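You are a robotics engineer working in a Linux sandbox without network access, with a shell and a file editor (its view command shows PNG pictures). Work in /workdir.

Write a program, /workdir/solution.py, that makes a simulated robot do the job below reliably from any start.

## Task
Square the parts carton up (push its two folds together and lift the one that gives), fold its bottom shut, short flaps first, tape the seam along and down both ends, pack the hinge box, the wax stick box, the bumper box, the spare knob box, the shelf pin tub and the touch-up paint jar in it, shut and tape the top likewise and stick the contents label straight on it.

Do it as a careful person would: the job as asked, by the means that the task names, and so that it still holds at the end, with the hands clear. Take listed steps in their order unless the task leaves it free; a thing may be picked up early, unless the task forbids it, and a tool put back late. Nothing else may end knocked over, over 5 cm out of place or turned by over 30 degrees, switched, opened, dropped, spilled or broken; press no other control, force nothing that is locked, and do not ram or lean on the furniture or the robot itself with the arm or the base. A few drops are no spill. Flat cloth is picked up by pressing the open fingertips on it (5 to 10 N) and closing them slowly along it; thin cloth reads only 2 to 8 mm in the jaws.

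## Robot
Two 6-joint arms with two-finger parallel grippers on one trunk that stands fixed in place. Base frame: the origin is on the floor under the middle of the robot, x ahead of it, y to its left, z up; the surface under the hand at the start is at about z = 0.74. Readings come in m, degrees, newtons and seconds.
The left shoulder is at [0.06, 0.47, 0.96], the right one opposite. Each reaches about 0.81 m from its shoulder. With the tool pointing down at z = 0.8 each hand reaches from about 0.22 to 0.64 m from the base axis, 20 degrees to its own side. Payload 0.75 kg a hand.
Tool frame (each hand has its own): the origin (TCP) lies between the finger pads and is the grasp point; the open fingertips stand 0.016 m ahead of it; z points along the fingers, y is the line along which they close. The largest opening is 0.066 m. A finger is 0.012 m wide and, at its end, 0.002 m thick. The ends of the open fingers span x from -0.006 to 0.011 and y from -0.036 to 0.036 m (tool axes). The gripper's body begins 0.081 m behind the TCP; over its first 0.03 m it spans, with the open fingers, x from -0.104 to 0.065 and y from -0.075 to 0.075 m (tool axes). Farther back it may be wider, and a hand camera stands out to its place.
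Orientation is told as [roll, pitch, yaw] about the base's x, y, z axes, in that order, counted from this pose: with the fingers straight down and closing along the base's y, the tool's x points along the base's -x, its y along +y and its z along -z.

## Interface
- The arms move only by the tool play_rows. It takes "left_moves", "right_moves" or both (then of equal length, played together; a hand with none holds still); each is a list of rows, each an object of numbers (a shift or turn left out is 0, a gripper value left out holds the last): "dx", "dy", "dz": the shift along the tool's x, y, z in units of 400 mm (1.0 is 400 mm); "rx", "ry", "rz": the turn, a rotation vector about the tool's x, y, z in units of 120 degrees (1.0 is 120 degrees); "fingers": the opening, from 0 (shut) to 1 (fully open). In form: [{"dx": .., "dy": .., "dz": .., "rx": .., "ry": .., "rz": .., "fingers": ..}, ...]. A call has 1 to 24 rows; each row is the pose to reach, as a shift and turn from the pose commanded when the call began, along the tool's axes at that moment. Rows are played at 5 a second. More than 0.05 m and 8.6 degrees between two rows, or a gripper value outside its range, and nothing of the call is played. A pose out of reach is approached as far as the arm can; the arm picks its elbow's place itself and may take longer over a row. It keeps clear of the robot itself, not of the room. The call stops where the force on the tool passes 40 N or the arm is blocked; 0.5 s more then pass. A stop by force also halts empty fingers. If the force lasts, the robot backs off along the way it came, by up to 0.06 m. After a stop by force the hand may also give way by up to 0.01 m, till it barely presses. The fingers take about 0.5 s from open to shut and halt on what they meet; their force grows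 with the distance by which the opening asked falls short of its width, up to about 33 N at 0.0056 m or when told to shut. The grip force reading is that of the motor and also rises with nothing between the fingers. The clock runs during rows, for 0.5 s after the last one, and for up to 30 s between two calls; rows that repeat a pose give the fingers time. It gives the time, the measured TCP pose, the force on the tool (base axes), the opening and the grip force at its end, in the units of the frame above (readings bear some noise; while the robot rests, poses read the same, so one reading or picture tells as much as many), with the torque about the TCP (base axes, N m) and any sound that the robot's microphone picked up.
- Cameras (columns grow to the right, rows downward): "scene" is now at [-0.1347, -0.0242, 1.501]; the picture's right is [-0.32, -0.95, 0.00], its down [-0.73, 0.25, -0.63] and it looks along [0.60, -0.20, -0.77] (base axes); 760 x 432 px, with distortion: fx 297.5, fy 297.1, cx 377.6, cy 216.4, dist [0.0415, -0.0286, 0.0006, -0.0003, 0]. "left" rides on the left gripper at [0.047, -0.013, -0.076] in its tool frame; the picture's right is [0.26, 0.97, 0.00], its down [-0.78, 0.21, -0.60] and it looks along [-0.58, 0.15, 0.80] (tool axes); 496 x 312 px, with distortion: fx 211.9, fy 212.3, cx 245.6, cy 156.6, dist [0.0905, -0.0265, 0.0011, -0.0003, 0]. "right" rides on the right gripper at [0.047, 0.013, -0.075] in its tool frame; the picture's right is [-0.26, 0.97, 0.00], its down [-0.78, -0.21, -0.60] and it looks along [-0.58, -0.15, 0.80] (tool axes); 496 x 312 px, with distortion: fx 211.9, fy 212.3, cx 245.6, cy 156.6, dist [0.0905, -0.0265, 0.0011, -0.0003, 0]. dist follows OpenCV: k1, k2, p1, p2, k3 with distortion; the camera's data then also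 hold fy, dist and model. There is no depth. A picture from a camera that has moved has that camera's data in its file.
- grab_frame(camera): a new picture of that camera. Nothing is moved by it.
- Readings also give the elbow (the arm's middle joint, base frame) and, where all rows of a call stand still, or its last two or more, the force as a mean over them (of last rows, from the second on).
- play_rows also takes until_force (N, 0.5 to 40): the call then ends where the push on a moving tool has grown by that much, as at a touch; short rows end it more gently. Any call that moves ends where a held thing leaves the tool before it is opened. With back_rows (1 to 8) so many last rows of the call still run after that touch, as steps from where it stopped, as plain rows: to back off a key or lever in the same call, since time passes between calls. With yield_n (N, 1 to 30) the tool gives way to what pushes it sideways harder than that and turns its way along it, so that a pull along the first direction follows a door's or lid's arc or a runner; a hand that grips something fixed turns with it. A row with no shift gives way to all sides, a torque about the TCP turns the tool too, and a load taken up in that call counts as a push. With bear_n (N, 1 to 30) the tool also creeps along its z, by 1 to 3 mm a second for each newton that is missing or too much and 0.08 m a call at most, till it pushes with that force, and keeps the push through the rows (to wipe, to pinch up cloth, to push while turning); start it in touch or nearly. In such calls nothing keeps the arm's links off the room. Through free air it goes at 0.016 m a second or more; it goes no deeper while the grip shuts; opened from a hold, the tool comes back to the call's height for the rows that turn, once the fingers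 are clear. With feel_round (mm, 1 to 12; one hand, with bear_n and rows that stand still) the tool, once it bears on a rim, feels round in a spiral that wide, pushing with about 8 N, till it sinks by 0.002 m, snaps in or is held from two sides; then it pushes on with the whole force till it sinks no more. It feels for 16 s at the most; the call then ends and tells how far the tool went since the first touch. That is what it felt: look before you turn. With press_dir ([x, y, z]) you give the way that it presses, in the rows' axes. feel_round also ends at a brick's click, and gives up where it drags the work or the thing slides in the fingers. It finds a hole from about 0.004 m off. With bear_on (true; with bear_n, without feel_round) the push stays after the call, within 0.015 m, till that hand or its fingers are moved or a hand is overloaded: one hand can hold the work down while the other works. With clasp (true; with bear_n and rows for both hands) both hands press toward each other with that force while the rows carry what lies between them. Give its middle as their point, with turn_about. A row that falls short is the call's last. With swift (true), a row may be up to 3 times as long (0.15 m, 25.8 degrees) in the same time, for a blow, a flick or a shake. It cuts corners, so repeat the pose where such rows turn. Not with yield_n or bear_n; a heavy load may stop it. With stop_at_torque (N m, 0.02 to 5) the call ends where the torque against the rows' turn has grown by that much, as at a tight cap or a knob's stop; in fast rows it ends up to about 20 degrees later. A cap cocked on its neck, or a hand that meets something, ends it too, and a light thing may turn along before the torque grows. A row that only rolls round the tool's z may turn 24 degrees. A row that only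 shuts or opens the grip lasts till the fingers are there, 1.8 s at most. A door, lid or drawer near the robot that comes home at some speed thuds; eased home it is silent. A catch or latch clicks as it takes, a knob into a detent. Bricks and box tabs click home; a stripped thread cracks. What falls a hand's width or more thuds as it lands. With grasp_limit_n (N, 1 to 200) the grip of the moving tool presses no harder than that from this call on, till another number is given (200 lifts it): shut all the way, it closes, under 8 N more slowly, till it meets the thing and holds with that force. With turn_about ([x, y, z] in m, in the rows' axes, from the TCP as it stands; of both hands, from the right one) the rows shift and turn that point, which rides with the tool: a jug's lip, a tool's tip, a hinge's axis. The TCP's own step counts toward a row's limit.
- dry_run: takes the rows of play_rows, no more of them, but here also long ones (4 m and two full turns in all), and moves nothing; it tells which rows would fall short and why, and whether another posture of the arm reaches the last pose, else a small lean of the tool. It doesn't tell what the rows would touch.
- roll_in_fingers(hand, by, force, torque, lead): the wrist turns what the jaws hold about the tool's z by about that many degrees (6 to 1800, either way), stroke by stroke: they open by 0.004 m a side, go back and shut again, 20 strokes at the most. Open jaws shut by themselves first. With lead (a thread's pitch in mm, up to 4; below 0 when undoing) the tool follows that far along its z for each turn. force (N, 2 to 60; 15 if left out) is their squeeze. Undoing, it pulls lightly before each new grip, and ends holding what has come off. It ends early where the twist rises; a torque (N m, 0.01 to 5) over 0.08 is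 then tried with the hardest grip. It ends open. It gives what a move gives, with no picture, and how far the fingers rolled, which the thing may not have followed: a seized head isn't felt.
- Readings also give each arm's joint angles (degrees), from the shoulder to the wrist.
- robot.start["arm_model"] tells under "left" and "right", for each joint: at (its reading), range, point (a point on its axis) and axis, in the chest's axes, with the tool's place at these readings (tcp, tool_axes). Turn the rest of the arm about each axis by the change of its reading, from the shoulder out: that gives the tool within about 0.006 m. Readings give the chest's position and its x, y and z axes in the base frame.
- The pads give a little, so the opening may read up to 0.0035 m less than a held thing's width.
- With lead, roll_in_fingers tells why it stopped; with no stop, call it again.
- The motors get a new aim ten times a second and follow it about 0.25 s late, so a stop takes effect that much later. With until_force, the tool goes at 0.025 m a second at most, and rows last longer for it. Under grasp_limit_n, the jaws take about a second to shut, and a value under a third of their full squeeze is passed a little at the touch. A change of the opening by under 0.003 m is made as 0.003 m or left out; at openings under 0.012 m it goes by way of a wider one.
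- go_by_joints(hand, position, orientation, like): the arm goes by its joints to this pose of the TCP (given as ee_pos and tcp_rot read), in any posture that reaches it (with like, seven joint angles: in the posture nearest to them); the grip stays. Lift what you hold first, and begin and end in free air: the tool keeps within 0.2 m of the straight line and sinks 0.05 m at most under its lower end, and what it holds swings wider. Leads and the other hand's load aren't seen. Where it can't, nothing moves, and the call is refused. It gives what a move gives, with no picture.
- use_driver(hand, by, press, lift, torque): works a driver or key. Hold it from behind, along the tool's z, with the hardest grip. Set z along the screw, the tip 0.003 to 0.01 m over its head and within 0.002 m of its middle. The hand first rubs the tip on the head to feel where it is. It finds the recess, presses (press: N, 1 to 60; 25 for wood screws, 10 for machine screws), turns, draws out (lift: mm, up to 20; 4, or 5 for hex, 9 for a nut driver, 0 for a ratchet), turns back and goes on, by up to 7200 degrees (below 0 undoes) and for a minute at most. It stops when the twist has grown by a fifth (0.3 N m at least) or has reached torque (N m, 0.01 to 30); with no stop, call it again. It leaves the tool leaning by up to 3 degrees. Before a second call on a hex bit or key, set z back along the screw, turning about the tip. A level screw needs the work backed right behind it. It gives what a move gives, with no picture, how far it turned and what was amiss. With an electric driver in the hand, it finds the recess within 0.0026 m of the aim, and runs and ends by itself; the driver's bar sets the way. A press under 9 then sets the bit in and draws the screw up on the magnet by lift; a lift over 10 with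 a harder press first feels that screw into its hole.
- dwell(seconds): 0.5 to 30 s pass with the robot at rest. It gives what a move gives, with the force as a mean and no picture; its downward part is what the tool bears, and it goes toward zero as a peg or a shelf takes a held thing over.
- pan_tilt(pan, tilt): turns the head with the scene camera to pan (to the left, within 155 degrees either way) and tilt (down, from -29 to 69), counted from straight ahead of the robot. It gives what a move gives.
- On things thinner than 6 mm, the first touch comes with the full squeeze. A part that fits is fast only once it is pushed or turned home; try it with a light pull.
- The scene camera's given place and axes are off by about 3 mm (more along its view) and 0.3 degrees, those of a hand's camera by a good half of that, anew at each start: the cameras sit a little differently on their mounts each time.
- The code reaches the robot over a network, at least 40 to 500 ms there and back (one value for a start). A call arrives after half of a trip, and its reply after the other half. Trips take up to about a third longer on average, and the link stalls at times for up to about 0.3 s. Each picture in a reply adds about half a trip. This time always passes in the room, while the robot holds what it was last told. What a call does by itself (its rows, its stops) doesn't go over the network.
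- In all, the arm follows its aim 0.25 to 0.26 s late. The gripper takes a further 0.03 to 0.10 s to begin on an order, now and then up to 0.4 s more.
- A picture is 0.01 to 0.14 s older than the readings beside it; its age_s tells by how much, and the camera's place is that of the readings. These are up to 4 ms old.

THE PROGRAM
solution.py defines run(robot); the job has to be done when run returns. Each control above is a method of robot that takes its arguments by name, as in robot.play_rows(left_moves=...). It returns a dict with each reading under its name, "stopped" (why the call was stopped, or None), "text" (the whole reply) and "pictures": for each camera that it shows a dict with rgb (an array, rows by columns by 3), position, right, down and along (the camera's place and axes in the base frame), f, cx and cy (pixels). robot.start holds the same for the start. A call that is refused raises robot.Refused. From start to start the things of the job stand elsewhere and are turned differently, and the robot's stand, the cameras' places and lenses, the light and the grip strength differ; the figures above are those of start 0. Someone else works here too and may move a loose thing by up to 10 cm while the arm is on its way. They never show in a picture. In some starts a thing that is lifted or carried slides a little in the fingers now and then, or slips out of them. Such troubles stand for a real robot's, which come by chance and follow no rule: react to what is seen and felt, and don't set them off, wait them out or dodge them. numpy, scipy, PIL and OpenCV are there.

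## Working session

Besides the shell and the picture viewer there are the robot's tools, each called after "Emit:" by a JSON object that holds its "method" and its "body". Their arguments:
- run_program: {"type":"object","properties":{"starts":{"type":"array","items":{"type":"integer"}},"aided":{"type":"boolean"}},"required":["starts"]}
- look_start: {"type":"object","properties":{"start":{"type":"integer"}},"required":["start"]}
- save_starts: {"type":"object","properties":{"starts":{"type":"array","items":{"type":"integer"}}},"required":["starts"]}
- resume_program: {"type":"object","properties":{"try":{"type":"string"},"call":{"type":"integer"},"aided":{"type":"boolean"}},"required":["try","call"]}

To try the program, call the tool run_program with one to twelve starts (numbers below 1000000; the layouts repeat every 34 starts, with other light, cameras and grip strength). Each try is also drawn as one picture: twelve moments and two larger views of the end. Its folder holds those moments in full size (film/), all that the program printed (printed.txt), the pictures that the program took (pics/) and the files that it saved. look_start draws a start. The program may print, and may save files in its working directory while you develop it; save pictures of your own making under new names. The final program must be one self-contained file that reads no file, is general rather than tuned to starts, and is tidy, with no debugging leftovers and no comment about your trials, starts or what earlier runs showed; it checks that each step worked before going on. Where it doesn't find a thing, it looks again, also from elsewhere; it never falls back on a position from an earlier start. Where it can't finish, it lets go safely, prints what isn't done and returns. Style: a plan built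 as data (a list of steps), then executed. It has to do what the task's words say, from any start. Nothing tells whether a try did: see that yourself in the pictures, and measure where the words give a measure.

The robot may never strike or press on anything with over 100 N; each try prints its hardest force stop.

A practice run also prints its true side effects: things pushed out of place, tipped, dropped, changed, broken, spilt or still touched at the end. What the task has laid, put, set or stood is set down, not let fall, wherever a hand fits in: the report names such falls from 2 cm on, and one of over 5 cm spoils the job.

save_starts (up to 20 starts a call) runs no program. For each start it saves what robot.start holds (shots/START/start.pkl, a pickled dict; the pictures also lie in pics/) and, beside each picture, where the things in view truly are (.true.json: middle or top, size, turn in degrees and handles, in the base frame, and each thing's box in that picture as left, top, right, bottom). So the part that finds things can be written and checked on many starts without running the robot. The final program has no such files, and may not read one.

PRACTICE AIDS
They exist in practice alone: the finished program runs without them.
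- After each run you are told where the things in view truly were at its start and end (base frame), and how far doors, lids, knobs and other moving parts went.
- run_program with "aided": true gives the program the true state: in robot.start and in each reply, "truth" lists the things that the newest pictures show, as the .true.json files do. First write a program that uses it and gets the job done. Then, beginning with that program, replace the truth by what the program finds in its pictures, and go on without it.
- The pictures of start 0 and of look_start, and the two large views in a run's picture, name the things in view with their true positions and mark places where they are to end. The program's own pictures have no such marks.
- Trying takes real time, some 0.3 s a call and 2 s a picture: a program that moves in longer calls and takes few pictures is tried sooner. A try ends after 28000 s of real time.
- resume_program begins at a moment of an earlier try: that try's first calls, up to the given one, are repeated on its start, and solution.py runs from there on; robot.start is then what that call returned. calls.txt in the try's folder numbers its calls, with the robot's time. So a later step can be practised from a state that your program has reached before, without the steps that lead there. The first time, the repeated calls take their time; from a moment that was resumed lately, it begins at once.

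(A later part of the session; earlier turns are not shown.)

```bash
cd /workdir; for r in 093_start139 097_start139; do echo == $r; grep -n -i "fallen\|Trouble\|righting\|tape gun" runs/$r/log.txt | cut -c1-220 | tail -24; done; cat src/dev.py | sed -n 1,88p; ls runs | tail -40 | tr '\n' ' '; grep -n "" runs/116_start412/calls.txt | sed -n 895,930p | cut -c1-150
```

```text
== 093_start139
344:  fallen 1.0 [(0, 121, 0.66), (0, 119, 0.55), (-90, -70, 0.48), (-90, -70, 0.48), (180, 121, 0.48), (-90, 130, 0.47)]
345:#664 see tape gun  [1.   0.66]
347:  righting [ 0.378  -0.5717  0.769 ] 0.0 0 [ -8. -14. -58.]
348:  fallen 0.99 [(0, 121, 0.63), (90, -61, 0.52), (-90, -71, 0.52), (90, 126, 0.5), (90, 131, 0.5), (-90, -70, 0.48)]
349:#676 see tape gun  [0.99 0.66]
350:  fallen 1.0 [(-90, -72, 0.52), (-90, -68, 0.51), (90, -62, 0.47), (90, -62, 0.47), (-90, -71, 0.46), (180, -63, 0.45)]
351:#679 see tape gun  [1.  0.5]
352:  fallen 1.0 [(0, 122, 0.66), (0, 122, 0.63), (90, 125, 0.5), (-90, -70, 0.48), (-90, -69, 0.48), (180, 122, 0.48)]
353:#682 see tape gun  [1.   0.63]
355:  righting [ 0.378  -0.5717  0.769 ] 0.0 0 [ -8. -14. -58.]
356:  fallen 0.99 [(0, 120, 0.68), (-90, -71, 0.5), (90, -61, 0.5), (-90, -70, 0.48), (-90, -70, 0.48), (90, 125, 0.48)]
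357:#693 see tape gun  [0.99 0.71]
358:  fallen 1.0 [(0, 119, 0.58), (-90, 128, 0.55), (-90, -72, 0.52), (-90, -72, 0.48), (-90, -71, 0.48), (90, -62, 0.47)]
359:#696 see tape gun  [1.   0.63]
360:  fallen 0.99 [(0, 122, 0.66), (0, 122, 0.66), (0, 123, 0.58), (90, 129, 0.5), (90, 125, 0.5), (-90, -69, 0.48)]
361:#699 see tape gun  [0.99 0.63]
363:  righting [ 0.378  -0.5717  0.769 ] 0.0 0 [ -8. -14. -58.]
364:Trouble: the tape gun is not back in its place
371:  fallen 0.99 [(0, 120, 0.63), (0, 122, 0.61), (-90, 136, 0.53), (-90, -71, 0.52), (90, 123, 0.5), (90, -61, 0.5)]
372:#713 see tape gun  [0.99 0.66]
373:  fallen 0.99 [(0, 118, 0.68), (0, 117, 0.58), (-90, -72, 0.5), (-90, 128, 0.49), (-90, -71, 0.48), (-90, -71, 0.48)]
374:#716 see tape gun  [0.99 0.63]
375:  fallen 1.0 [(0, 121, 0.68), (0, 122, 0.66), (0, 123, 0.66), (90, 130, 0.5), (90, 125, 0.5), (-90, 134, 0.46)]
376:#719 see tape gun  [1.   0.68]
== 097_start139
13:#344 see tape gun [126. -43.] 59 [0.4]
14:  fallen [(-90, 47, -31, 0.54), (90, 7, 149, 0.5), (-90, 47, -34, 0.47), (0, 0, 117, 0.46), (0, 0, 121, 0.46), (90, 7, 149, 0.45), (-90, -21, 145, 0.44)] [ 0.5051 -0.3346  0.9062]
15:#347 see tape gun  [0.54]
16:  fallen [(-90, 47, 90, 0.81), (-90, 47, 89, 0.81), (-90, 47, 79, 0.6), (-90, -21, -176, 0.4), (0, 0, 162, 0.3), (90, 7, -170, 0.29), (0, 0, 149, 0.28)] [ 0.5325 -0.3846  0.9062]
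17:#350 see tape gun [ 3. -1.] 3 [0.81]
21:  fallen [(90, 7, 148, 0.5), (-90, -21, 145, 0.48), (90, 7, 149, 0.47), (-90, -21, 148, 0.47), (-90, -21, 147, 0.47), (180, 0, -57, 0.45), (0, 0, 118, 0.44)] [ 0.6568 -0.4229  0.7598]
22:#359 see tape gun  [0.5]
23:  fallen [(-90, -21, 146, 0.42), (-90, -21, 146, 0.38), (0, 0, 121, 0.36), (90, 7, 148, 0.34), (-90, -21, 148, 0.33), (-90, 47, 24, 0.33), (90, 7, 146, 0.32)] [ 0.6585 -0.4309  0.7727]
24:#362 see tape gun [129. -47.] 59 [0.42]
25:  fallen [(-90, -21, 147, 0.53), (-90, -21, 147, 0.5), (90, 7, 148, 0.5), (180, 0, -58, 0.45), (180, 0, -57, 0.45), (-90, -21, 145, 0.45), (0, 0, -56, 0.45)] [ 0.6553 -0.4272  0.7727]
26:#365 see tape gun  [0.53]
27:  fallen [(-90, 47, 89, 0.83), (-90, 47, 89, 0.81), (-90, 47, 89, 0.8), (0, 0, 161, 0.35), (180, 0, 152, 0.32), (-90, -21, 162, 0.31), (180, 0, 158, 0.3)] [ 0.5325 -0.3845  0.9062]
28:#368 see tape gun [ 3. -1.] 2 [0.83]
30:  righting [ 0.39   -0.5567  0.8433] -47.0 -28 [-13.  13.  88.]
33:  fallen [(0, 0, -8, 1.0), (0, 0, -8, 1.0), (0, 0, -8, 1.0), (-90, -21, 10, 0.81), (-90, -21, 11, 0.77), (-90, -21, 5, 0.65), (180, 0, 12, 0.61)] [ 0.3727 -0.5585  0.769 ]
34:#382 see tape gun [ 3. -1.] -1 [1.]
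36:  righting [ 0.5115 -0.6741  0.769 ] 7.65832406272807 0 [-22.   2. 171.]
39:  fallen [(0, 0, 10, 0.97), (0, 0, 10, 0.97), (0, 0, 10, 0.97), (-90, -21, 32, 0.8), (-90, -21, 32, 0.78), (-90, -21, 33, 0.78), (180, 0, 32, 0.76)] [ 0.5172 -0.6854  0.769 ]
40:#394 see tape gun  [0.98]
41:#395 see tape gun  [0.79 0.98]
43:#400 see tape gun [ 2. -1.] -1 [0.82 1.  ]
45:#404 see tape gun [ 0. -3.] -0 [0.8]
103:  fallen [(0, 0, 12, 1.0), (0, 0, 13, 1.0), (0, 0, 12, 1.0), (-90, -21, 34, 0.85), (-90, -21, 34, 0.83), (-90, -21, 37, 0.78), (180, 0, 36, 0.76)] [ 0.5196 -0.6918  0.769 ]
104:#493 see tape gun  [1.]
import builtins, pickle, os, json, glob, time, warnings
warnings.simplefilter('ignore')
np.set_printoptions(precision=4, suppress=True, linewidth=170)
_log = open('log.txt', 'w')
def print(*a, **k): builtins.print(*a, **k, file=_log, flush=True)
TRUTH = {}
_call = Rig.call
def _dev_call(self, name, **kw):
    self.n = getattr(self, 'n', 0) + 1
    try: r = _call(self, name, **kw)
    except self.robot.Refused as e:
        print('   >> REFUSED', self.n, name, str(e)[:200], np.round(kw.get('like', [])), np.degrees(self.arm[kw.get('hand', 'left')].angles).round()); raise
    self.fresh = {t['name'].replace('parts carton ', ''): t for t in r.get('truth', []) or []}
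    TRUTH.update(self.fresh)
    if 'left_ee_pos' in r:
        odd = [l for l in r["text"].split("\n") if not l.startswith(("time_s", "left_", "right_", "chest", "head", "left joints", "right joints", "truth", "stops so far"))]
        if odd: print("   >>", self.n, [o[:150] for o in odd])
    return r
Rig.call = _dev_call
def carton(g, tag=''):
    T = g.fresh; s = f'#{g.n} {tag} '
    if 'parts carton' in T: t = T['parts carton']; s += f"C{t['centre']} y{t['yaw']:.0f} t{t['tilt']} "
    for n, t in sorted(T.items(), key=lambda a: a[0].split()[1:]):
        if 'now' in t and (abs(t['now']) > 2.5 or 'wall' in n) and not (n == 'back wall' and 'left wall' in T): s += ''.join(w[0] for w in n.split()[:2]) + f"={t['now']:.0f} "
    print(s)
def show(g, h, tag=''):
    a = g.arm[h]
    print(f"#{g.n} {tag} {h[0]} p{a.pose[0].round(3)} e{((a.pose[0] - a.target[0]) * 1000).round(0)} dq{np.degrees(a.q - a.goal).round(1)} F{a.force.round(0)} o{a.opening}")
def start_id(robot):
    return int(os.getcwd().split('start')[-1].split('_')[0]) if 'start' in os.getcwd() else int(os.environ.get('START', 0))
def flat_frame():
    """A = middle of left fold on the table, u = along walls to the right fold, a = toward the top flaps"""
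    f = TRUTH['front bottom flap']; u = -unit(f['axis']); a = unit(np.cross(Z, u))
    m = np.array(f['pivot']) + 0.051 * a; m[2] = TABLE
    return m - 0.12 * u, u, a
def watch(g, n=8, dt=0.5):
    for k in range(n): g.call('dwell', seconds=dt); carton(g, f"t={g.reply['time_s']:.1f}")
def keepview(g, cam, name):
    v = g.look(cam); pickle.dump(v.__dict__, open(f'view_{name}.pkl', 'wb')); return v
def box_truth(g, say=True):
    """centre, u (left->right wall), a (bottom->top), m (front->back wall) from whatever is in view"""
    T = g.fresh; th = np.radians(next((T[n]['now'] if n != 'back wall' else 180 - T[n]['now'] for n in ('left wall', 'right wall', 'back wall') if n in T), 90))
    e = 0.1725 * vec(np.cos(th), 0, np.sin(th)); P, Q = [], []
    mid = {'front': -e / 2, 'back': e / 2, 'left': vec(-0.1225, 0, 0), 'right': vec(0.1225, 0, 0)}
    for n, t in T.items():
        w = n.split()
        if n == 'parts carton': P.append(mid['front']); Q.append(t['centre'])
        elif w[-1] == 'wall': P.append(mid[w[0]]); Q.append(t['centre'])
        elif w[-1] == 'flap': P.append(mid[w[0]] + vec(0, (0.051 if w[0] in ('front', 'back') else 0.047) * (1 if w[1] == 'top' else -1), 0)); Q.append(t['pivot'])
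    if len(P) < 3 and say: return
    P, Q = np.array(P), np.array(Q); r, res = Rotation.align_vectors(Q - Q.mean(0), P - P.mean(0)); R = r.as_matrix()
    c = Q.mean(0) - R @ P.mean(0)
    if say: print(f'   box c{c.round(3)} u{R[:,0].round(2)} a{R[:,1].round(2)} th{np.degrees(th):.0f} n{len(P)} res{res*1000:.1f}')
    return c, R[:, 0], R[:, 1], R[:, 2], np.degrees(th)
_follow = Rig.follow
def _dev_follow(self, paths, *a, **k):
    n = len(next(iter(paths.values()))); gap = 1
    for i in range(n):
        B = [self.balls(h, paths[h][i] if h in paths else None) for h in HANDS]; gap = min(gap, gap_between(*B))
        B = [self.balls(h, paths[h][i] if h in paths else None, as_read=True) for h in HANDS]
        gap = min(gap, gap_between(*B) + .008, *[gap_to(b, stacked(ROBOT_BLOCKS[:1])) + .004 for b in B])
    m = min(joint_margin(q) for p in paths.values() for q in p)
    if gap < 0.012 or m < 4:
        s = f'   !! call {self.n + 1} gap {gap * 1000:.0f} margin {m:.0f}'; print(s)
        if self.reply['time_s'] < 0: builtins.print(s)
    return _follow(self, paths, *a, **k)
Rig.follow = _dev_follow
def true_grip(g, grip):
    """tool pose in the gun frame, from truth"""
    t = g.fresh.get('red tape gun')
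    if not t: return grip
    p, T = g.pose(R); G = T @ grip[1].T; d = G.T @ (np.array(t['centre']) - t['handles'][0])
    G = G @ rot(Y, -np.degrees(np.arctan2(d[2], d[0])))
    o = (np.array(t['handles'][0]) + t['centre'] - G @ vec(.0934, .017, 0)) / 2
    new = G.T @ (p - o), G.T @ T; new[0][1] = 0
    print('   true  ', new[0].round(4), turn_of(new[1] @ GUN_GRIP[1].T).round(1)); return new
def gun_true(g, K, grip):
    """roller (along, across, up) in the carton frame and lean, from truth"""
    t = g.fresh.get('red tape gun')
    if not t: return 'no truth'
    p, T = g.pose(R); G = T @ grip[1].T; d = unit(np.array(t['centre']) - t['handles'][0]); d0 = G @ unit(vec(.0934, .017, 0))
    G = Rotation.align_vectors([d], [d0])[0].as_matrix() @ G
    r = np.array(t['centre']) + G @ (ROLLER - [.0934, .017, 0]) - K.at(0, 0)
    return f"r({r @ K.along * 1000:.0f},{r @ K.across * 1000:.0f},{r[2] * 1000:.0f}) lean {np.degrees(np.arctan2(G[:, 0] @ K.along, -G[2, 0])):.0f} e{((p - g.target(R)[0]) @ np.column_stack([K.along, K.across, Z]) * 1000).round(0)} F{(g.arm[R].force @ np.column_stack([K.along, K.across, Z])).round(0)} o{g.arm[R].opening}"
def top_picture(g, K, name='top.png'):
    v = g.look('scene'); xs = np.arange(-.16, .16, .0005); cs = np.arange(-.1, .1, .0005)
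    P = K.at(0, 0) + xs[None, :, None] * K.along + cs[::-1, None, None] * K.across + .002 * Z
    im = v.sample(v.rgb, v.project(P)).copy(); cv2.imwrite(name, im[..., ::-1])
110_start300 110_start301 110_start302 110_start303 110_start304 110_start305 110_start306 110_start307 110_start308 110_start309 110_start310 110_start67 111_start400 111_start401 111_start402 111_start403 111_start404 111_start405 111_start406 111_start407 111_start408 111_start409 111_start410 111_start411 112_start407 113_start407 114_start407 115_start407 116_start412 116_start413 116_start414 116_start415 116_start416 116_start417 116_start418 116_start419 116_start420 116_start421 116_start422 116_start423 895:895 1749.6 s play_rows
896:896 1750.9 s dwell
897:897 1751.1 s grab_frame
898:898 1755.7 s play_rows
899:899 1757.2 s pan_tilt
900:900 1758.4 s dwell
901:901 1758.7 s grab_frame
902:902 1762.4 s play_rows
903:903 1763.7 s dwell
904:904 1763.9 s grab_frame
905:905 1770.0 s play_rows
906:906 1771.2 s dwell
907:907 1771.4 s grab_frame
908:908 1777.0 s play_rows
909:909 1778.3 s dwell
910:910 1778.5 s grab_frame
911:911 1785.7 s play_rows
912:912 1788.3 s play_rows
913:913 1788.5 s grab_frame
914:914 1792.2 s play_rows
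915:915 1793.4 s dwell
916:916 1793.6 s grab_frame
917:917 1800.4 s play_rows
918:918 1801.6 s dwell
919:919 1801.8 s grab_frame
920:920 1807.5 s play_rows
921:921 1808.7 s dwell
922:922 1808.9 s grab_frame
923:923 1813.1 s pan_tilt
924:924 1814.4 s dwell
925:925 1814.6 s grab_frame
926:926 1817.6 s play_rows
927:927 1819.2 s pan_tilt
928:928 1820.4 s dwell
929:929 1820.6 s grab_frame
930:930 1824.4 s play_rows
```

```bash
cd /workdir; cat src/dev2.py; cat mock.py | head -90; cat hdr.py; sed -n 1,142p src/skills.py
```

```text
_picture = Rig.picture
def _dev_picture(self, camera):
    v = _picture(self, camera)
    if self.reply['time_s'] >= 0:
        os.makedirs('views', exist_ok=True)
        B = [arm_balls(h, a.q, a.opening) for h, a in self.arm.items()]
        pickle.dump(dict(view=v.__dict__, balls=[np.concatenate(p) for p in zip(*B)], truth=dict(self.fresh), pose={h: a.pose for h, a in self.arm.items()}, camera=camera), open(f'views/{self.n:04d}{camera[0]}.pkl', 'wb'))
    return v
Rig.picture = _dev_picture
def check(g, name, thing, *scores):
    T = g.fresh; e = ''
    if isinstance(thing, Item) and name in T: t = T[name]; e = f"{((thing.foot - t['centre'])[:2] * 1000).round()} {0 if thing.round else wrap(thing.yaw - t['yaw'], 180):.0f}" + (f" TILT {t['tilt']}" if t['tilt'] > 5 else '')
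    elif name == 'label' and 'contents label' in T: t = T['contents label']; e = f"{((thing.middle - t['centre'])[:2] * 1000).round()} {thing.yaw - t['yaw'] - 90:.0f}"
    elif name == 'tape gun' and 'red tape gun' in T: t = T['red tape gun']; e = f"{((thing.handle - t['handles'][0])[:2] * 1000).round()} {thing.yaw - t['yaw']:.0f}"
    elif isinstance(thing, Flat):
        e = f'at {thing.middle[:2].round(3)} {thing.yaw:.1f} angle {thing.angle:.0f}'
        if 'left wall' in T: e += f" err {((thing.at(-.12) - T['left wall']['centre'])[:2] * 1000).round()}"
    elif name == 'carton':
        e = f'at {thing.centre[:2].round(3)} {thing.yaw:.1f} sh {thing.shear:.0f} fl {np.round(thing.flaps)}'
        try:
            c, u, a, m, th = box_truth(g, False); sh = (90 - th) * np.sign(np.cross(thing.up, u) @ m)
            e += f" err {((thing.centre - c) * 1000).round()} {thing.yaw - azimuth(u):.1f} sh {thing.shear - sh:.1f} true" + ''.join(f" {T[n]['now']:.0f}" for n in sorted(T, key=lambda n: (n.split()[0] in ('front', 'back'), n)) if n.endswith(('top' if thing.stance == UPRIGHT else 'bottom') + ' flap'))
        except Exception: pass
    print(f'#{g.n} see {name} {e}', np.round(scores, 2))
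SKIP = ('robot', 'arm', 'reply', 'rng', 'fresh', 'placed_for')
def keep(g, tag=''):
    if g.reply['time_s'] < 0: return
    st = dict(job={k: v for k, v in g.__dict__.items() if k not in SKIP}, arms={h: {k: v for k, v in a.__dict__.items() if k in ('sent', 'goal', 'trim', 'load', 'push', 'point', 'offset')} for h, a in g.arm.items()},
              reply={k: v for k, v in g.reply.items() if k != 'pictures'}, truth=dict(TRUTH), placed_for=getattr(g.placed_for, '__name__', None))
    dump(st, f"/workdir/cache/k{start_id(None)}_{g.reply['time_s']:.1f}.pkl"); print('KEEP', tag, 'time', g.reply['time_s'], 'n', g.n)
    open('/workdir/cache/index.txt', 'a').write(f"{os.path.basename(os.getcwd())} start {start_id(None)} time {g.reply['time_s']:.1f} n {g.n} {tag}\n")
class _P(pickle.Pickler):
    def reducer_override(s, o):
        if type(o).__name__ in ('Item', 'Feeder', 'Gun', 'Flat', 'Carton', 'Clutter', 'Tube') and not isinstance(o, type): return dict, ({'__class': type(o).__name__, **o.__dict__},)
        return NotImplemented
def dump(o, f): _P(open(f, 'wb')).dump(o)
def revive(o):
    if isinstance(o, dict):
        d = {k: revive(v) for k, v in o.items()}
        if '__class' in d: c = globals()[d.pop('__class')]; x = c.__new__(c); x.__dict__.update({**({'spin': 0} if c is Gun else {}), **d}); return x
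        return d
    return type(o)(revive(v) for v in o) if type(o) in (list, tuple) else o
def job(robot):
    g = Job(robot); g.n = 0; g.fresh = {t['name'].replace('parts carton ', ''): t for t in robot.start.get('truth', [])}; TRUTH.update(g.fresh)
    t = getattr(robot, '__dict__', {}).get('kept_time', robot.start['time_s'])
    if t > 0:
        fs = sorted((round(abs(float(f.split('_')[-1][:-4]) - t) * 2), -os.path.getmtime(f), f) for f in glob.glob(f"/workdir/cache/k{start_id(None)}_*.pkl"))
        assert fs and fs[0][0] <= 1, ('no kept state', t)
        st = revive(pickle.load(open(fs[0][2], 'rb'))); g.__dict__.update(st['job']); TRUTH.update({**st['truth'], **g.fresh}); MOUNT.update(g.fit['mount'])
        for h, a in g.arm.items(): a.__dict__.update(st['arms'][h])
        g.placed_for = getattr(g, st.get('placed_for') or 'x', None)
    if t > 0 and 'lost' not in st['job']: g.lost = set(ITEMS) - set(g.items)
    if hasattr(g, 'clutter') and not hasattr(g.clutter, 'bare_to'): g.clutter.bare_to = g.mark[1] + .517
    if robot.start['time_s'] < 0:
        globals().update(find_flat=lambda *a: (g.flat, 1), fit_flat=lambda f, v: (f, 1), fit_carton=lambda c, *a, **k: (c, 1), find_gun=lambda *a: (g.gun, 1), guess_fallen_gun=lambda *a: [g.gun], fit_gun=lambda f, *v: (f, 1),
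                         find_label=lambda *a: (g.feeder if len(a) < 4 else Feeder(a[1], a[4], a[3]), 1), fit_hanging_label=lambda *a: (0, 1), share_inside=lambda *a: 1, fit_label=lambda f, v: (f, 1), find_item=lambda n, *a, **k: (g.items[n], 1), tape_contrast=lambda *a: 1, show=lambda *a: 0, box_truth=lambda *a: 0, fit_grip=lambda p, e, grip, *a: (grip, 1), carton=lambda *a: 0)
        _grip = Rig.grip; Sealer.lag = lambda *a: 0; _roll = Sealer.roll; Sealer.roll = lambda s, w: (_roll(s, w), setattr(s, 'heard', 'rip')); globals().update(filling=lambda *a: 1)
        def fake(self, hand, opening, rows=4, **o):
            _grip(self, hand, opening, rows); w = opening * .066 if opening else (min([(np.linalg.norm(i.foot - self.pose(hand)[0]), i.size[1]) for i in self.items.values()] + [(.07, .022 if hand == R else .001)])[1]); self.robot.r[hand + '_opening'] = self.arm[hand].opening = w; return w
        Rig.grip = fake
    return g
def hush(g):
    g.call('pan_tilt', pan=150, tilt=-29); g.call('grab_frame', camera='scene'); g.head = None
def step(g, f, *a, tries=3):
    for k in range(tries):
        try: print(f'== {f.__name__} {a} t={g.reply["time_s"]:.0f}'); return f(*a)
        except Trouble as e:
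            print('TROUBLE', repr(e))
            if k == tries - 1: raise
            g.rest(); g.note_items(g.scene(10), [n for n in g.items if n not in g.packed])
def label_true(g, K):
    t = g.fresh.get('contents label')
    if not t: print(g.n, 'label unseen'); return
    c = np.array(t['centre']) - K.at(0, 0)
    print(f"#{g.n} label u{c@K.along*1000:.0f} a{c@K.across*1000:.0f} z{c[2]*1000:.0f} yaw{wrap(t['yaw']+90-K.yaw):.0f} tilt{t['tilt']}", ((np.array(t['foot_top_z']) - K.at(0, 0)[2]) * 1000).round())
def in_carton(g, name):
    t = g.fresh.get(name); K = g.carton
    if not t: print('   unseen', name); return
    c = np.array(t['centre']) - K.at(0, 0); b = BERTHS[name]
    print(f"   IN {name} du{(c@K.along-b.last)*1000:.0f} da{(c@K.across-b.across)*1000:.0f} yaw{wrap(t['yaw']-K.yaw,180):.0f} tilt{t['tilt']}", ((np.array(t['foot_top_z']) - TABLE) * 1000).round())
def true_item_grip(g, item, grip):
    t = g.fresh.get(item.name)
    if not t: return
    p, T = g.pose(L); G = T @ grip[1].T
    print('   true   ', ((G.T @ (p - t['centre']) + item.size[2] / 2 * Z - grip[0]) * 1000).round(), 'tilt', t['tilt'], 'planned', np.degrees(np.arccos(G[2, 2])).round())
def devrun(robot, last=99, first=None):
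    g = job(robot); t0 = time.time()
    try:
        for number, s in list(enumerate(PLAN))[getattr(g, 'done', 0) if first is None else first:last]:
            print(f'== {number} {s.what} t={g.reply["time_s"]:.0f} real {time.time() - t0:.0f}')
            if not g.carry_out(s):
                print('FAILED', number); builtins.print('FAILED', s.what)
                if s.vital: break
            g.done = number + 1; keep(g, f'{number} {s.what}')
        g.attempt(Job.rest)
        if g.carton is not None: g.scene(); top_picture(g, g.carton)
    finally: hush(g)
    return g
Flat.angle = 2.0
Gun.roll = 0
"""kinematic dry check of solution.py: python3 mock.py [start [kept time]]"""
import sys,pickle,json,os,runpy,copy,glob
exec(open('/workdir/src/core.py').read())
class Mock:
    class Refused(Exception): pass
    def __init__(s,n,t=None):
        s.start=pickle.load(open(f'/workdir/shots/{n%34%20}/start.pkl','rb')); s.pics=s.start['pictures']
        s.start['truth']=[]; s.kept_time=float(t or 0); st=None
        if t: st=pickle.load(open(f'/workdir/cache/k{n}_{t}.pkl','rb')); s.start.update(st['reply']); s.start['truth']=[]
        s.start['time_s']=-1.0
        s.r=dict(s.start); s.r['text']='time_s'; s.r['stopped']=None; A={h:Arm(h,s.r) for h in HANDS}; s.P={h:st['arms'][h]['sent'] if st else A[h].reading for h in A}; s.Q={h:A[h].angles for h in A}; s.n=0
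    def put(s,h):
        q=np.degrees(s.Q[h])*JOINT_SIGN[h]
        s.r[h+'_ee_pos']=s.P[h][0];s.r[h+'_tcp_rot']=Rotation.from_matrix(s.P[h][1]@DOWN.T).as_euler('xyz',degrees=True);s.r[h+'_joint angles']=np.insert(q,2,0)
    def play_rows(s,**k):
        s.n+=1
        for h in HANDS:
            p0,R0=s.P[h]
            for row in k.get(h+'_moves',[]):
                p=p0+R0@vec(*[row.get(a,0) for a in('dx','dy','dz')])*.4;R=R0@turned(vec(*[row.get(a,0) for a in('rx','ry','rz')])*120)
                q=ik(h,p,R,s.Q[h])
                if (q<JOINT_RANGE[:,0]).any() or (q>JOINT_RANGE[:,1]).any() or np.abs(q-s.Q[h]).max()>0.6: print('MOCK: bad row call',s.n,h,p,np.degrees(q).round())
                s.P[h]=p,R;s.Q[h]=q
            s.put(h)
        return dict(s.r)
    def go_by_joints(s,hand,position,orientation,like):
        s.n+=1; s.Q[hand]=np.radians(np.delete(like,2))*JOINT_SIGN[hand]; s.P[hand]=vec(*position),Rotation.from_euler('xyz',orientation,degrees=True).as_matrix()@DOWN; s.put(hand); return dict(s.r)
    def __getattr__(s,n):
        def f(**k): s.n+=1; return dict(s.r)
        return f
os.makedirs('/tmp/mock',exist_ok=True);os.chdir('/tmp/mock');n=int(sys.argv[1]) if len(sys.argv)>1 else 0;os.environ['START']=str(n)
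runpy.run_path('/workdir/solution.py')['run'](Mock(n,sys.argv[2] if len(sys.argv)>2 else None));print('mock ok');os.system('grep -v see log.txt|tail -${T:-25}|cut -c1-170')
for _f in ('core','world','cam','calib','vision','carton','things','finding','ways','skills','plan','dev','dev2'): exec(compile(open(f'/workdir/src/{_f}.py').read(),_f,'exec'))


# ---------------------------------------------------------------- getting one's bearings

class Surveyor(Planner):
    lifted = cramped = False
    doubted = None

    def __init__(self, robot):
        super().__init__(robot)
        self.head, self.items, self.packed, self.carried = None, {}, [], {}
        self.carton = self.placed = self.placed_for = None
        self.awkward, self.lost = dict.fromkeys(ITEMS, 0), set(ITEMS)

    def scene(self, pan=-10, tilt=52):
        if self.head != (pan, tilt):
            self.call("pan_tilt", pan=pan, tilt=tilt)
            self.call("dwell", seconds=0.5)
            self.head = pan, tilt
        return self.look("scene")

    def rest(self, *hands):
        """Take the arms out of the head camera's view, unless they hold or press something."""
        for hand in hands or HANDS:
            busy = self.held[hand] is not None or self.arm[hand].push.any()
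            if not busy and np.linalg.norm(self.target(hand)[0] - REST[hand][0]) > 0.03:
                self.transfer(hand, ik(hand, *REST[hand]))

    def calibrate(self):
        """Find the errors of the joints, mounts and cameras from views of the taped rectangle."""
        self.swing(REST, {L: 1, R: 1})
        shots = [("scene", self.scene(*head), None) for head in ((-50, 58), (15, 50), (-20, 52))]
        mark = find_mark(shots[-1][1])
        for hand in HANDS:
            for p, angles in CALIBRATION_POSES[hand]:
                self.swing({hand: (vec(*p), aim(*angles))})
                self.call("dwell", seconds=0.5)
                shots.append((hand, self.picture(hand), self.arm[hand].q))
            self.swing({hand: REST[hand]})
        fit, support = fit_calibration(shots, mark)
        print(support, fit["mark"])  # DEV
        if min(support[L], support[R]) < 3:
            raise Trouble("the hand cameras see too little of the marked work place")
        self.use_calibration(fit)

    def use_calibration(self, fit):
        self.fit = fit  # DEV
        MOUNT.update(fit["mount"])
        self.camera_fix, self.mark = fit["camera"], vec(*fit["mark"], TABLE)
        for hand, arm in self.arm.items():
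            arm.goal, arm.offset = arm.goal + fit["offset"][hand], fit["offset"][hand]
        self.things["next work place"] = [block(self.mark + vec(0.32, 1.0, 0.14), (0.2, 0.7, 0.28)),
                                          block(self.mark + vec(0.15, 0.935, 0.035), (0.125, 0.67, 0.07))]

    def map_bench(self):
        self.rest()
        views = [self.scene(35), self.scene(10)]
        self.clutter = Clutter(views, self.mark)
        return views[-1]

    def survey(self):
        """Find all the things of the job, and the bare places on the bench."""
        view = self.map_bench()
        self.things["card"] = [find_card(view, self.mark)]
        self.see_feeder()
        self.note_items(view, ITEMS)
        self.see_gun()
        self.see_flat()
        self.look_for_lost()

    def search(self, what, find, fit, pans):
        """Find a thing with the head camera, if need be from other directions and with the arms out of the way."""
        for pan, least in zip(pans, (0.72, 0.66, 0.6)):
            view = self.scene(pan)
            thing, score = find(view)
            thing, share = fit(thing, [view])
            check(self, what, thing, score, share)  # DEV
            if score > 0.3 and share > least:
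                return thing
            self.rest()
        raise Trouble(f"cannot find the {what}")

    def see_feeder(self):
        self.feeder = self.search("label", lambda view: find_label(view, (0.35, self.mark[1] + 0.17), (0.8, self.mark[1] + 0.65)),
                                  fit_label, (0, 10, -10))
        self.things.update(feeder=self.feeder.blocks(), label=self.feeder.label_blocks())
        return self.feeder

    def see_gun(self):
        self.gun = self.search("tape gun", lambda view: find_gun(view, (0.18, -1.05), (0.85, self.mark[1] - 0.1)), fit_gun, (-35, -45, -25))
        self.things["gun"] = self.gun.blocks()
        return self.gun

    def see_flat(self):
        """Find the carton lying flat or, once its fold has been lifted, opened by any angle."""
        def find(view):
            flat, score = find_flat(view, (0.12, -0.85), (0.8, 0.2))
            return flat, max(score, self.lifted)

        def fit(flat, views):
            tubes = [seek_carton(lying_tube(self.flat, angle), *views) for angle in (85, 65, 45, 18) if self.lifted]
            return best_fit([fit_flat(flat, views)] + [(flattened(tube), share - 0.06) for tube, share in tubes if tube.shear < 83])

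        self.flat = self.search("carton", find, fit, (-20, -30, -10))
        self.things["carton"] = (self.flat if self.flat.angle < 10 else lying_tube(self.flat, self.flat.angle)).blocks()
        return self.flat

    def note_item(self, item):
        self.items[item.name], self.things[item.name] = item, item.blocks()

    def all_but(self, name):
        """The blocks of the things that an item on the bench can neither be in nor on."""
        K = self.carton
        inside = [block(K.centre, (LENGTH, WIDTH, HEIGHT), rot(Z, K.yaw))] if K and K.stance == UPRIGHT else []
        return self.blocks((name, "robot", "bench", "label", "carton")) + inside

    def note_items(self, view, names, least=0.15):
        """Note where the picture shows the items, unless they are seen, or may be hidden, where they are known to be."""
        for name in names:
            known = None if name in self.lost else self.items[name]
            item, sure = find_item(name, view, self.mark + vec(-0.18, -0.05, 0), (0.72, 0.8), self.all_but(name))
            check(self, name, item, sure, filling(known, view) if known else -1)  # DEV
            if known is not None and (np.linalg.norm(item.foot - known.foot) < 0.012 or likeness(known, view) > min(sure, 0.45)
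                                      or view.sees(known.points(), self.blocks((name, "bench"))).mean() < 0.4):
                continue
            if sure > (0.3 if item.round else least):
                self.note_item(item)
                self.lost.discard(name)

    def look_for_lost(self):
        """The left hand's camera looks from above for the items that the head camera does not show."""
        for y in (self.mark[1] + 0.36, 0.45, self.mark[1] + 0.15):
            if self.lost:
                view = self.view_from(L, vec(0.34, y, 1.1), vec(0.42, y, TABLE))
                self.note_items(view, [name for name in ITEMS if name in self.lost], 0.3)
        if self.lost:
            raise Trouble(f"cannot find the {min(self.lost)}")


# ---------------------------------------------------------------- moving the items

class Handler(Surveyor):
```

```bash
cd /workdir; grep -n "GUN_RED\|gun_edges\|GUN_ROLL\|GUN_HULL" src/{things,finding,ways,skills,plan,dev,dev2,world,carton}.py; sed -n 254,275p src/finding.py; sed -n 860,896p runs/116_start412/calls.txt | tr '\n' ';'; ls runs/116_start412/pics/*.png | sed 's/.*\///' | sort -n | sed -n '1,30p' | tr '\n' ' '; ls runs/116_start412/pics/*.png | sed 's/.*\///' | sort -n | awk -F_ '$1>800' | tr '\n' ' '; sed -n 95,161p src/ways.py; sed -n 204,210p src/skills.py
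```

```text
src/things.py:93:GUN_RED = np.vstack([ring(HUB, 0.0353)] + [corners(block((0.0075, 0, 0), (0.1245, *size))) for size in ((0.018, 0.027), (0.011, 0.034))])
src/things.py:94:GUN_ROLL = np.vstack([ring(HUB * [1, 1, side], 0.0525) for side in (1, -1)])
src/things.py:95:GUN_HULL = np.vstack([GUN_ROLL * [1, 1, 0.029 / 0.024], GUN_RED[18:], corners(block(ROLLER, (0.025, 0.025, 0.05)))])
src/things.py:120:        self.handle = vec(*handle[:2], TABLE - (GUN_HULL @ self.axes[2]).min())
src/finding.py:134:def gun_edges(view, points):
src/finding.py:138:def fallen_gun_edges(view, points):
src/finding.py:146:    points, edges = (np.vstack([GUN_ROLL, GUN_RED[18:]]), fallen_gun_edges) if gun.roll else (GUN_RED, gun_edges)
src/skills.py:573:        (p, axes), share = fit_grip(GUN_RED, gun_edges, self.gun_grip, self.pose(R), views, (0.012, 0.006, 0.003))
src/skills.py:624:        swept = np.vstack([each.at(GUN_HULL[::3]) for each in guns])
src/skills.py:626:        yield distances(swept, stack).min() + max(0, 0.02 - distances(gun.at(GUN_HULL), stack).min())
    """A map of the bench: how far each place is from anything that lies there, and how far to the left its front is bare."""

    def __init__(self, views, mark):
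        self.xs, self.ys = grid((0.15, -0.35), (0.75, 0.85), 0.003)
        x, y = np.meshgrid(self.xs, self.ys, indexing="ij")
        points, bare = np.stack([x, y, np.full_like(x, TABLE + 0.003)], -1), np.zeros(x.shape, bool)
        taken = x < mark[0] - 0.19
        for view in views:
            seen = view.sees(points.reshape(-1, 3)).reshape(x.shape)
            odd = np.max([view.tint(name) for name in ("blue", "green", "yellow", "red", "grey")] + [view.tint("orange") - 0.25], 0)
            odd = view.sample(odd, view.project(points)) > 0.3
            odd &= y > mark[1] + 0.25
            taken, bare = taken | seen & odd, bare | seen & ~odd
        self.free = ndimage.distance_transform_edt(bare & ~taken) * 0.003
        front = (taken & (np.abs(x - mark[0] + 0.08) < 0.06) & (y > mark[1] + 0.48)).sum(0) > 5
        self.bare_to = self.ys[front].min(initial=self.ys[-1])

    def room(self, points):
        at = (np.asarray(points)[:, :2] - [self.xs[0], self.ys[0]]) / 0.003
        return float(ndimage.map_coordinates(self.free, at.T, order=1).min())


860 1673.7 s play_rows;861 1676.1 s play_rows;862 1678.4 s play_rows;863 1680.8 s play_rows;864 1683.2 s play_rows;865 1684.5 s play_rows;866 1685.8 s play_rows;867 1689.0 s play_rows;868 1692.5 s play_rows;869 1696.4 s play_rows;870 1701.0 s play_rows;871 1704.5 s play_rows;872 1706.0 s go_by_joints;873 1710.0 s play_rows;874 1711.3 s pan_tilt;875 1712.5 s dwell;876 1712.8 s grab_frame;877 1717.2 s play_rows;878 1718.4 s dwell;879 1718.6 s grab_frame;880 1724.0 s play_rows;881 1725.2 s dwell;882 1725.4 s grab_frame;883 1731.0 s play_rows;884 1732.3 s dwell;885 1732.5 s grab_frame;886 1736.6 s pan_tilt;887 1737.9 s dwell;888 1738.1 s grab_frame;889 1739.6 s grab_frame;890 1740.1 s grab_frame;891 1740.5 s grab_frame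;892 1743.6 s play_rows;893 1744.8 s dwell;894 1745.0 s grab_frame;895 1749.6 s play_rows;896 1750.9 s dwell;000_left.png 000_right.png 000_scene.png 005_scene.png 008_scene.png 011_scene.png 015_left.png 019_left.png 023_left.png 027_left.png 032_left.png 036_left.png 040_left.png 047_right.png 050_right.png 054_right.png 058_right.png 063_right.png 067_right.png 071_right.png 078_scene.png 081_scene.png 084_scene.png 087_scene.png 090_scene.png 095_left.png 103_left.png 117_scene.png 123_left.png 128_left.png 802_scene.png 803_scene.png 812_scene.png 824_scene.png 825_scene.png 826_scene.png 835_scene.png 840_scene.png 843_right.png 854_scene.png 856_scene.png 862_scene.png 863_right.png 866_scene.png 888_right.png 889_scene.png 915_scene.png 918_right.png 921_right.png 924_right.png 927_scene.png 928_scene.png 929_scene.png 930_scene.png 933_right.png 936_left.png 940_scene.png 943_right.png 946_right.png 949_right.png 952_scene.png 955_right.png 958_right.png 961_right.png 964_scene.png 968_scene.png 971_right.png 974_right.png 977_right.png 979_scene.png 982_right.png 985_right.png 988_right.png 991_scene.png 995_scene.png 998_scene.png 999_scene.png 1002_scene.png 1005_right.png 1008_right.png 1011_right.png 1014_scene.png 1018_scene.png 1021_scene.png 1022_scene.png 1025_scene.png 1028_right.png 1031_right.png 1034_right.png 1037_scene.png 1041_scene.png 1044_scene.png 1045_scene.png 1048_scene.png 1051_right.png 1054_right.png 1057_right.png 1060_scene.png 1064_scene.png 1067_scene.png 1068_scene.png 1071_scene.png 1074_right.png 1077_right.png 1080_right.png 1083_scene.png 

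def flap_ways(K, kind, first, last, effort=1.0):
    """Both hands' shut fingertips push a pair of flaps from one angle to another, against each other."""
    az, ways = K.yaw, {}
    if kind == "short":
        hands = {L: (-1, aim(az - K.shear, 60)), R: (1, aim(az - K.shear + 180, 60))}
        radii, moments, shift = [0.068, 0.05], [0, 0.3, 0.35, 0.3], 0.0
    else:
        hands = {L: (1, aim(az - 28, 42, 90)), R: (-1, aim(az + 91, 55, 180))}
        radii, moments, shift = [0.066, 0.066], [0, 0.4, 0.45, 0.3], -0.055
    for hand, (side, axes) in hands.items():
        hinge, inward = K.hinge(kind, side)
        ways[hand] = []
        for angle in np.linspace(first, last, int(abs(last - first) / 12) + 2):
            radius, moment = np.interp(angle, [60, 110], radii), np.interp(angle, [-3, 15, 45, 90], moments)
            point = on_flap(hinge + shift * K.along, inward, angle, radius, 0.006)
            ways[hand].append((*tip(point, axes), on_flap(0, inward, angle, 0, -effort * moment / radius)))
    return ways


def hold_way(K):
    """The left hand's open fingertips press one long flap each."""
    axes = aim(K.yaw, 50)
    return [(*tip(K.at(-0.07, 0, up), axes), -force * Z) for up, force in ((0.085, 0), (0.05, 0), (0.03, 3), (0.004, 14))]


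def side_hold_way(K):
    """The left hand holds the carton down beside the seam."""
    axes = aim(K.yaw - 45, 27, -90)
    return [(*tip(K.at(-0.068, across, up), axes), -force * Z) for across, up, force in ((0.08, 0.04, 0), (0.06, 0.015, 0), (0.06, 0.004, 12))]


def gun_pose(K, grip, along, up, lean, twist=0.0, push=(0, 0)):
    """The tool pose that puts the roller over the seam; the gun leans forward by lean and pushes along and down."""
    c, s = np.cos(np.radians(lean)), np.sin(np.radians(lean))
    x, y = s * K.along - c * Z, c * K.along + s * Z
    axes = rot(K.along, -twist) @ np.column_stack([x, y, np.cross(x, y)])
    return (*placed(grip, K.at(along, 0, up) - axes @ ROLLER, axes), push[0] * K.along - push[1] * Z)


def tape_ways(K, grip, force=6):
    """The roller's way in parts: to the far wall, up it, over the edge, onto the seam, along it, down the near wall and away."""
    tail, start, end, twist = (0.043, -60, 66, 14) if K.stance == UPRIGHT else (0.06, -66, 70, 0)
    parts = ([(0.17, -tail + 0.04, start), (0.16, -tail + 0.01, start), (0.14, -tail, start)],
             [(0.133, -tail, start, 0, (-force, 0)), (0.133, -0.008, start, 0, (-force, 0))],
             [(0.145, 0.02, -40), (0.108, 0.025, 0)],
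             [(0.108, 0.012, 0, 0, (0, 6)), (0.03, 0.012, 5, 0, (0, 6))],
             [(-0.108, 0.012, 10, 0, (0, 6)), (-0.115, 0.025, 25), (-0.15, 0.015, 56, twist / 3), (-0.148, -0.014, end, twist / 2)],
             [(-0.134, -0.007, end, twist / 2, (force, 0)), (-0.134, -tail - 0.003, end, twist, (force + 2, 0)),
              (-0.147, -tail, end - 10, twist), (-0.153, -0.03, 42, twist / 2), (-0.157, -0.005, 30), (-0.16, 0.03, 20), (-0.16, 0.07, 10)])
    return [[gun_pose(K, grip, *point) for point in part] for part in parts]


def gun_way(gun, grip, tilt):
    """Down to the handle; the tool is tilted sideways a little, which keeps the wrist off its limit."""
    p, axes = gun.handle + gun.axes @ grip[0], gun.axes @ rot(X, -tilt) @ grip[1]
    return [(p - back * axes[:, 2], axes) for back in (0.09, 0.04, 0)]


def raising_way(gun, grip, tilt):
    """Held out level, the gun would sink between the fingers: it is rolled up on its rim, and only then lifted."""
    rim = gun.handle + gun.axes @ RIM
    way = [(*placed(grip, rim - axes @ RIM, axes), -2.5 * Z) for axes in (gun.axes @ rot(X, -angle) for angle in np.linspace(tilt, 75, 14))]
    return way + [raised(way[-1], 0.06)]


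        return seen, grip

    def check_holding(self, hand):
        if self.arm[hand].opening < 0.012:
            self.let_go(hand)
            raise Slipped(f"something slipped out of the {hand} hand")
```

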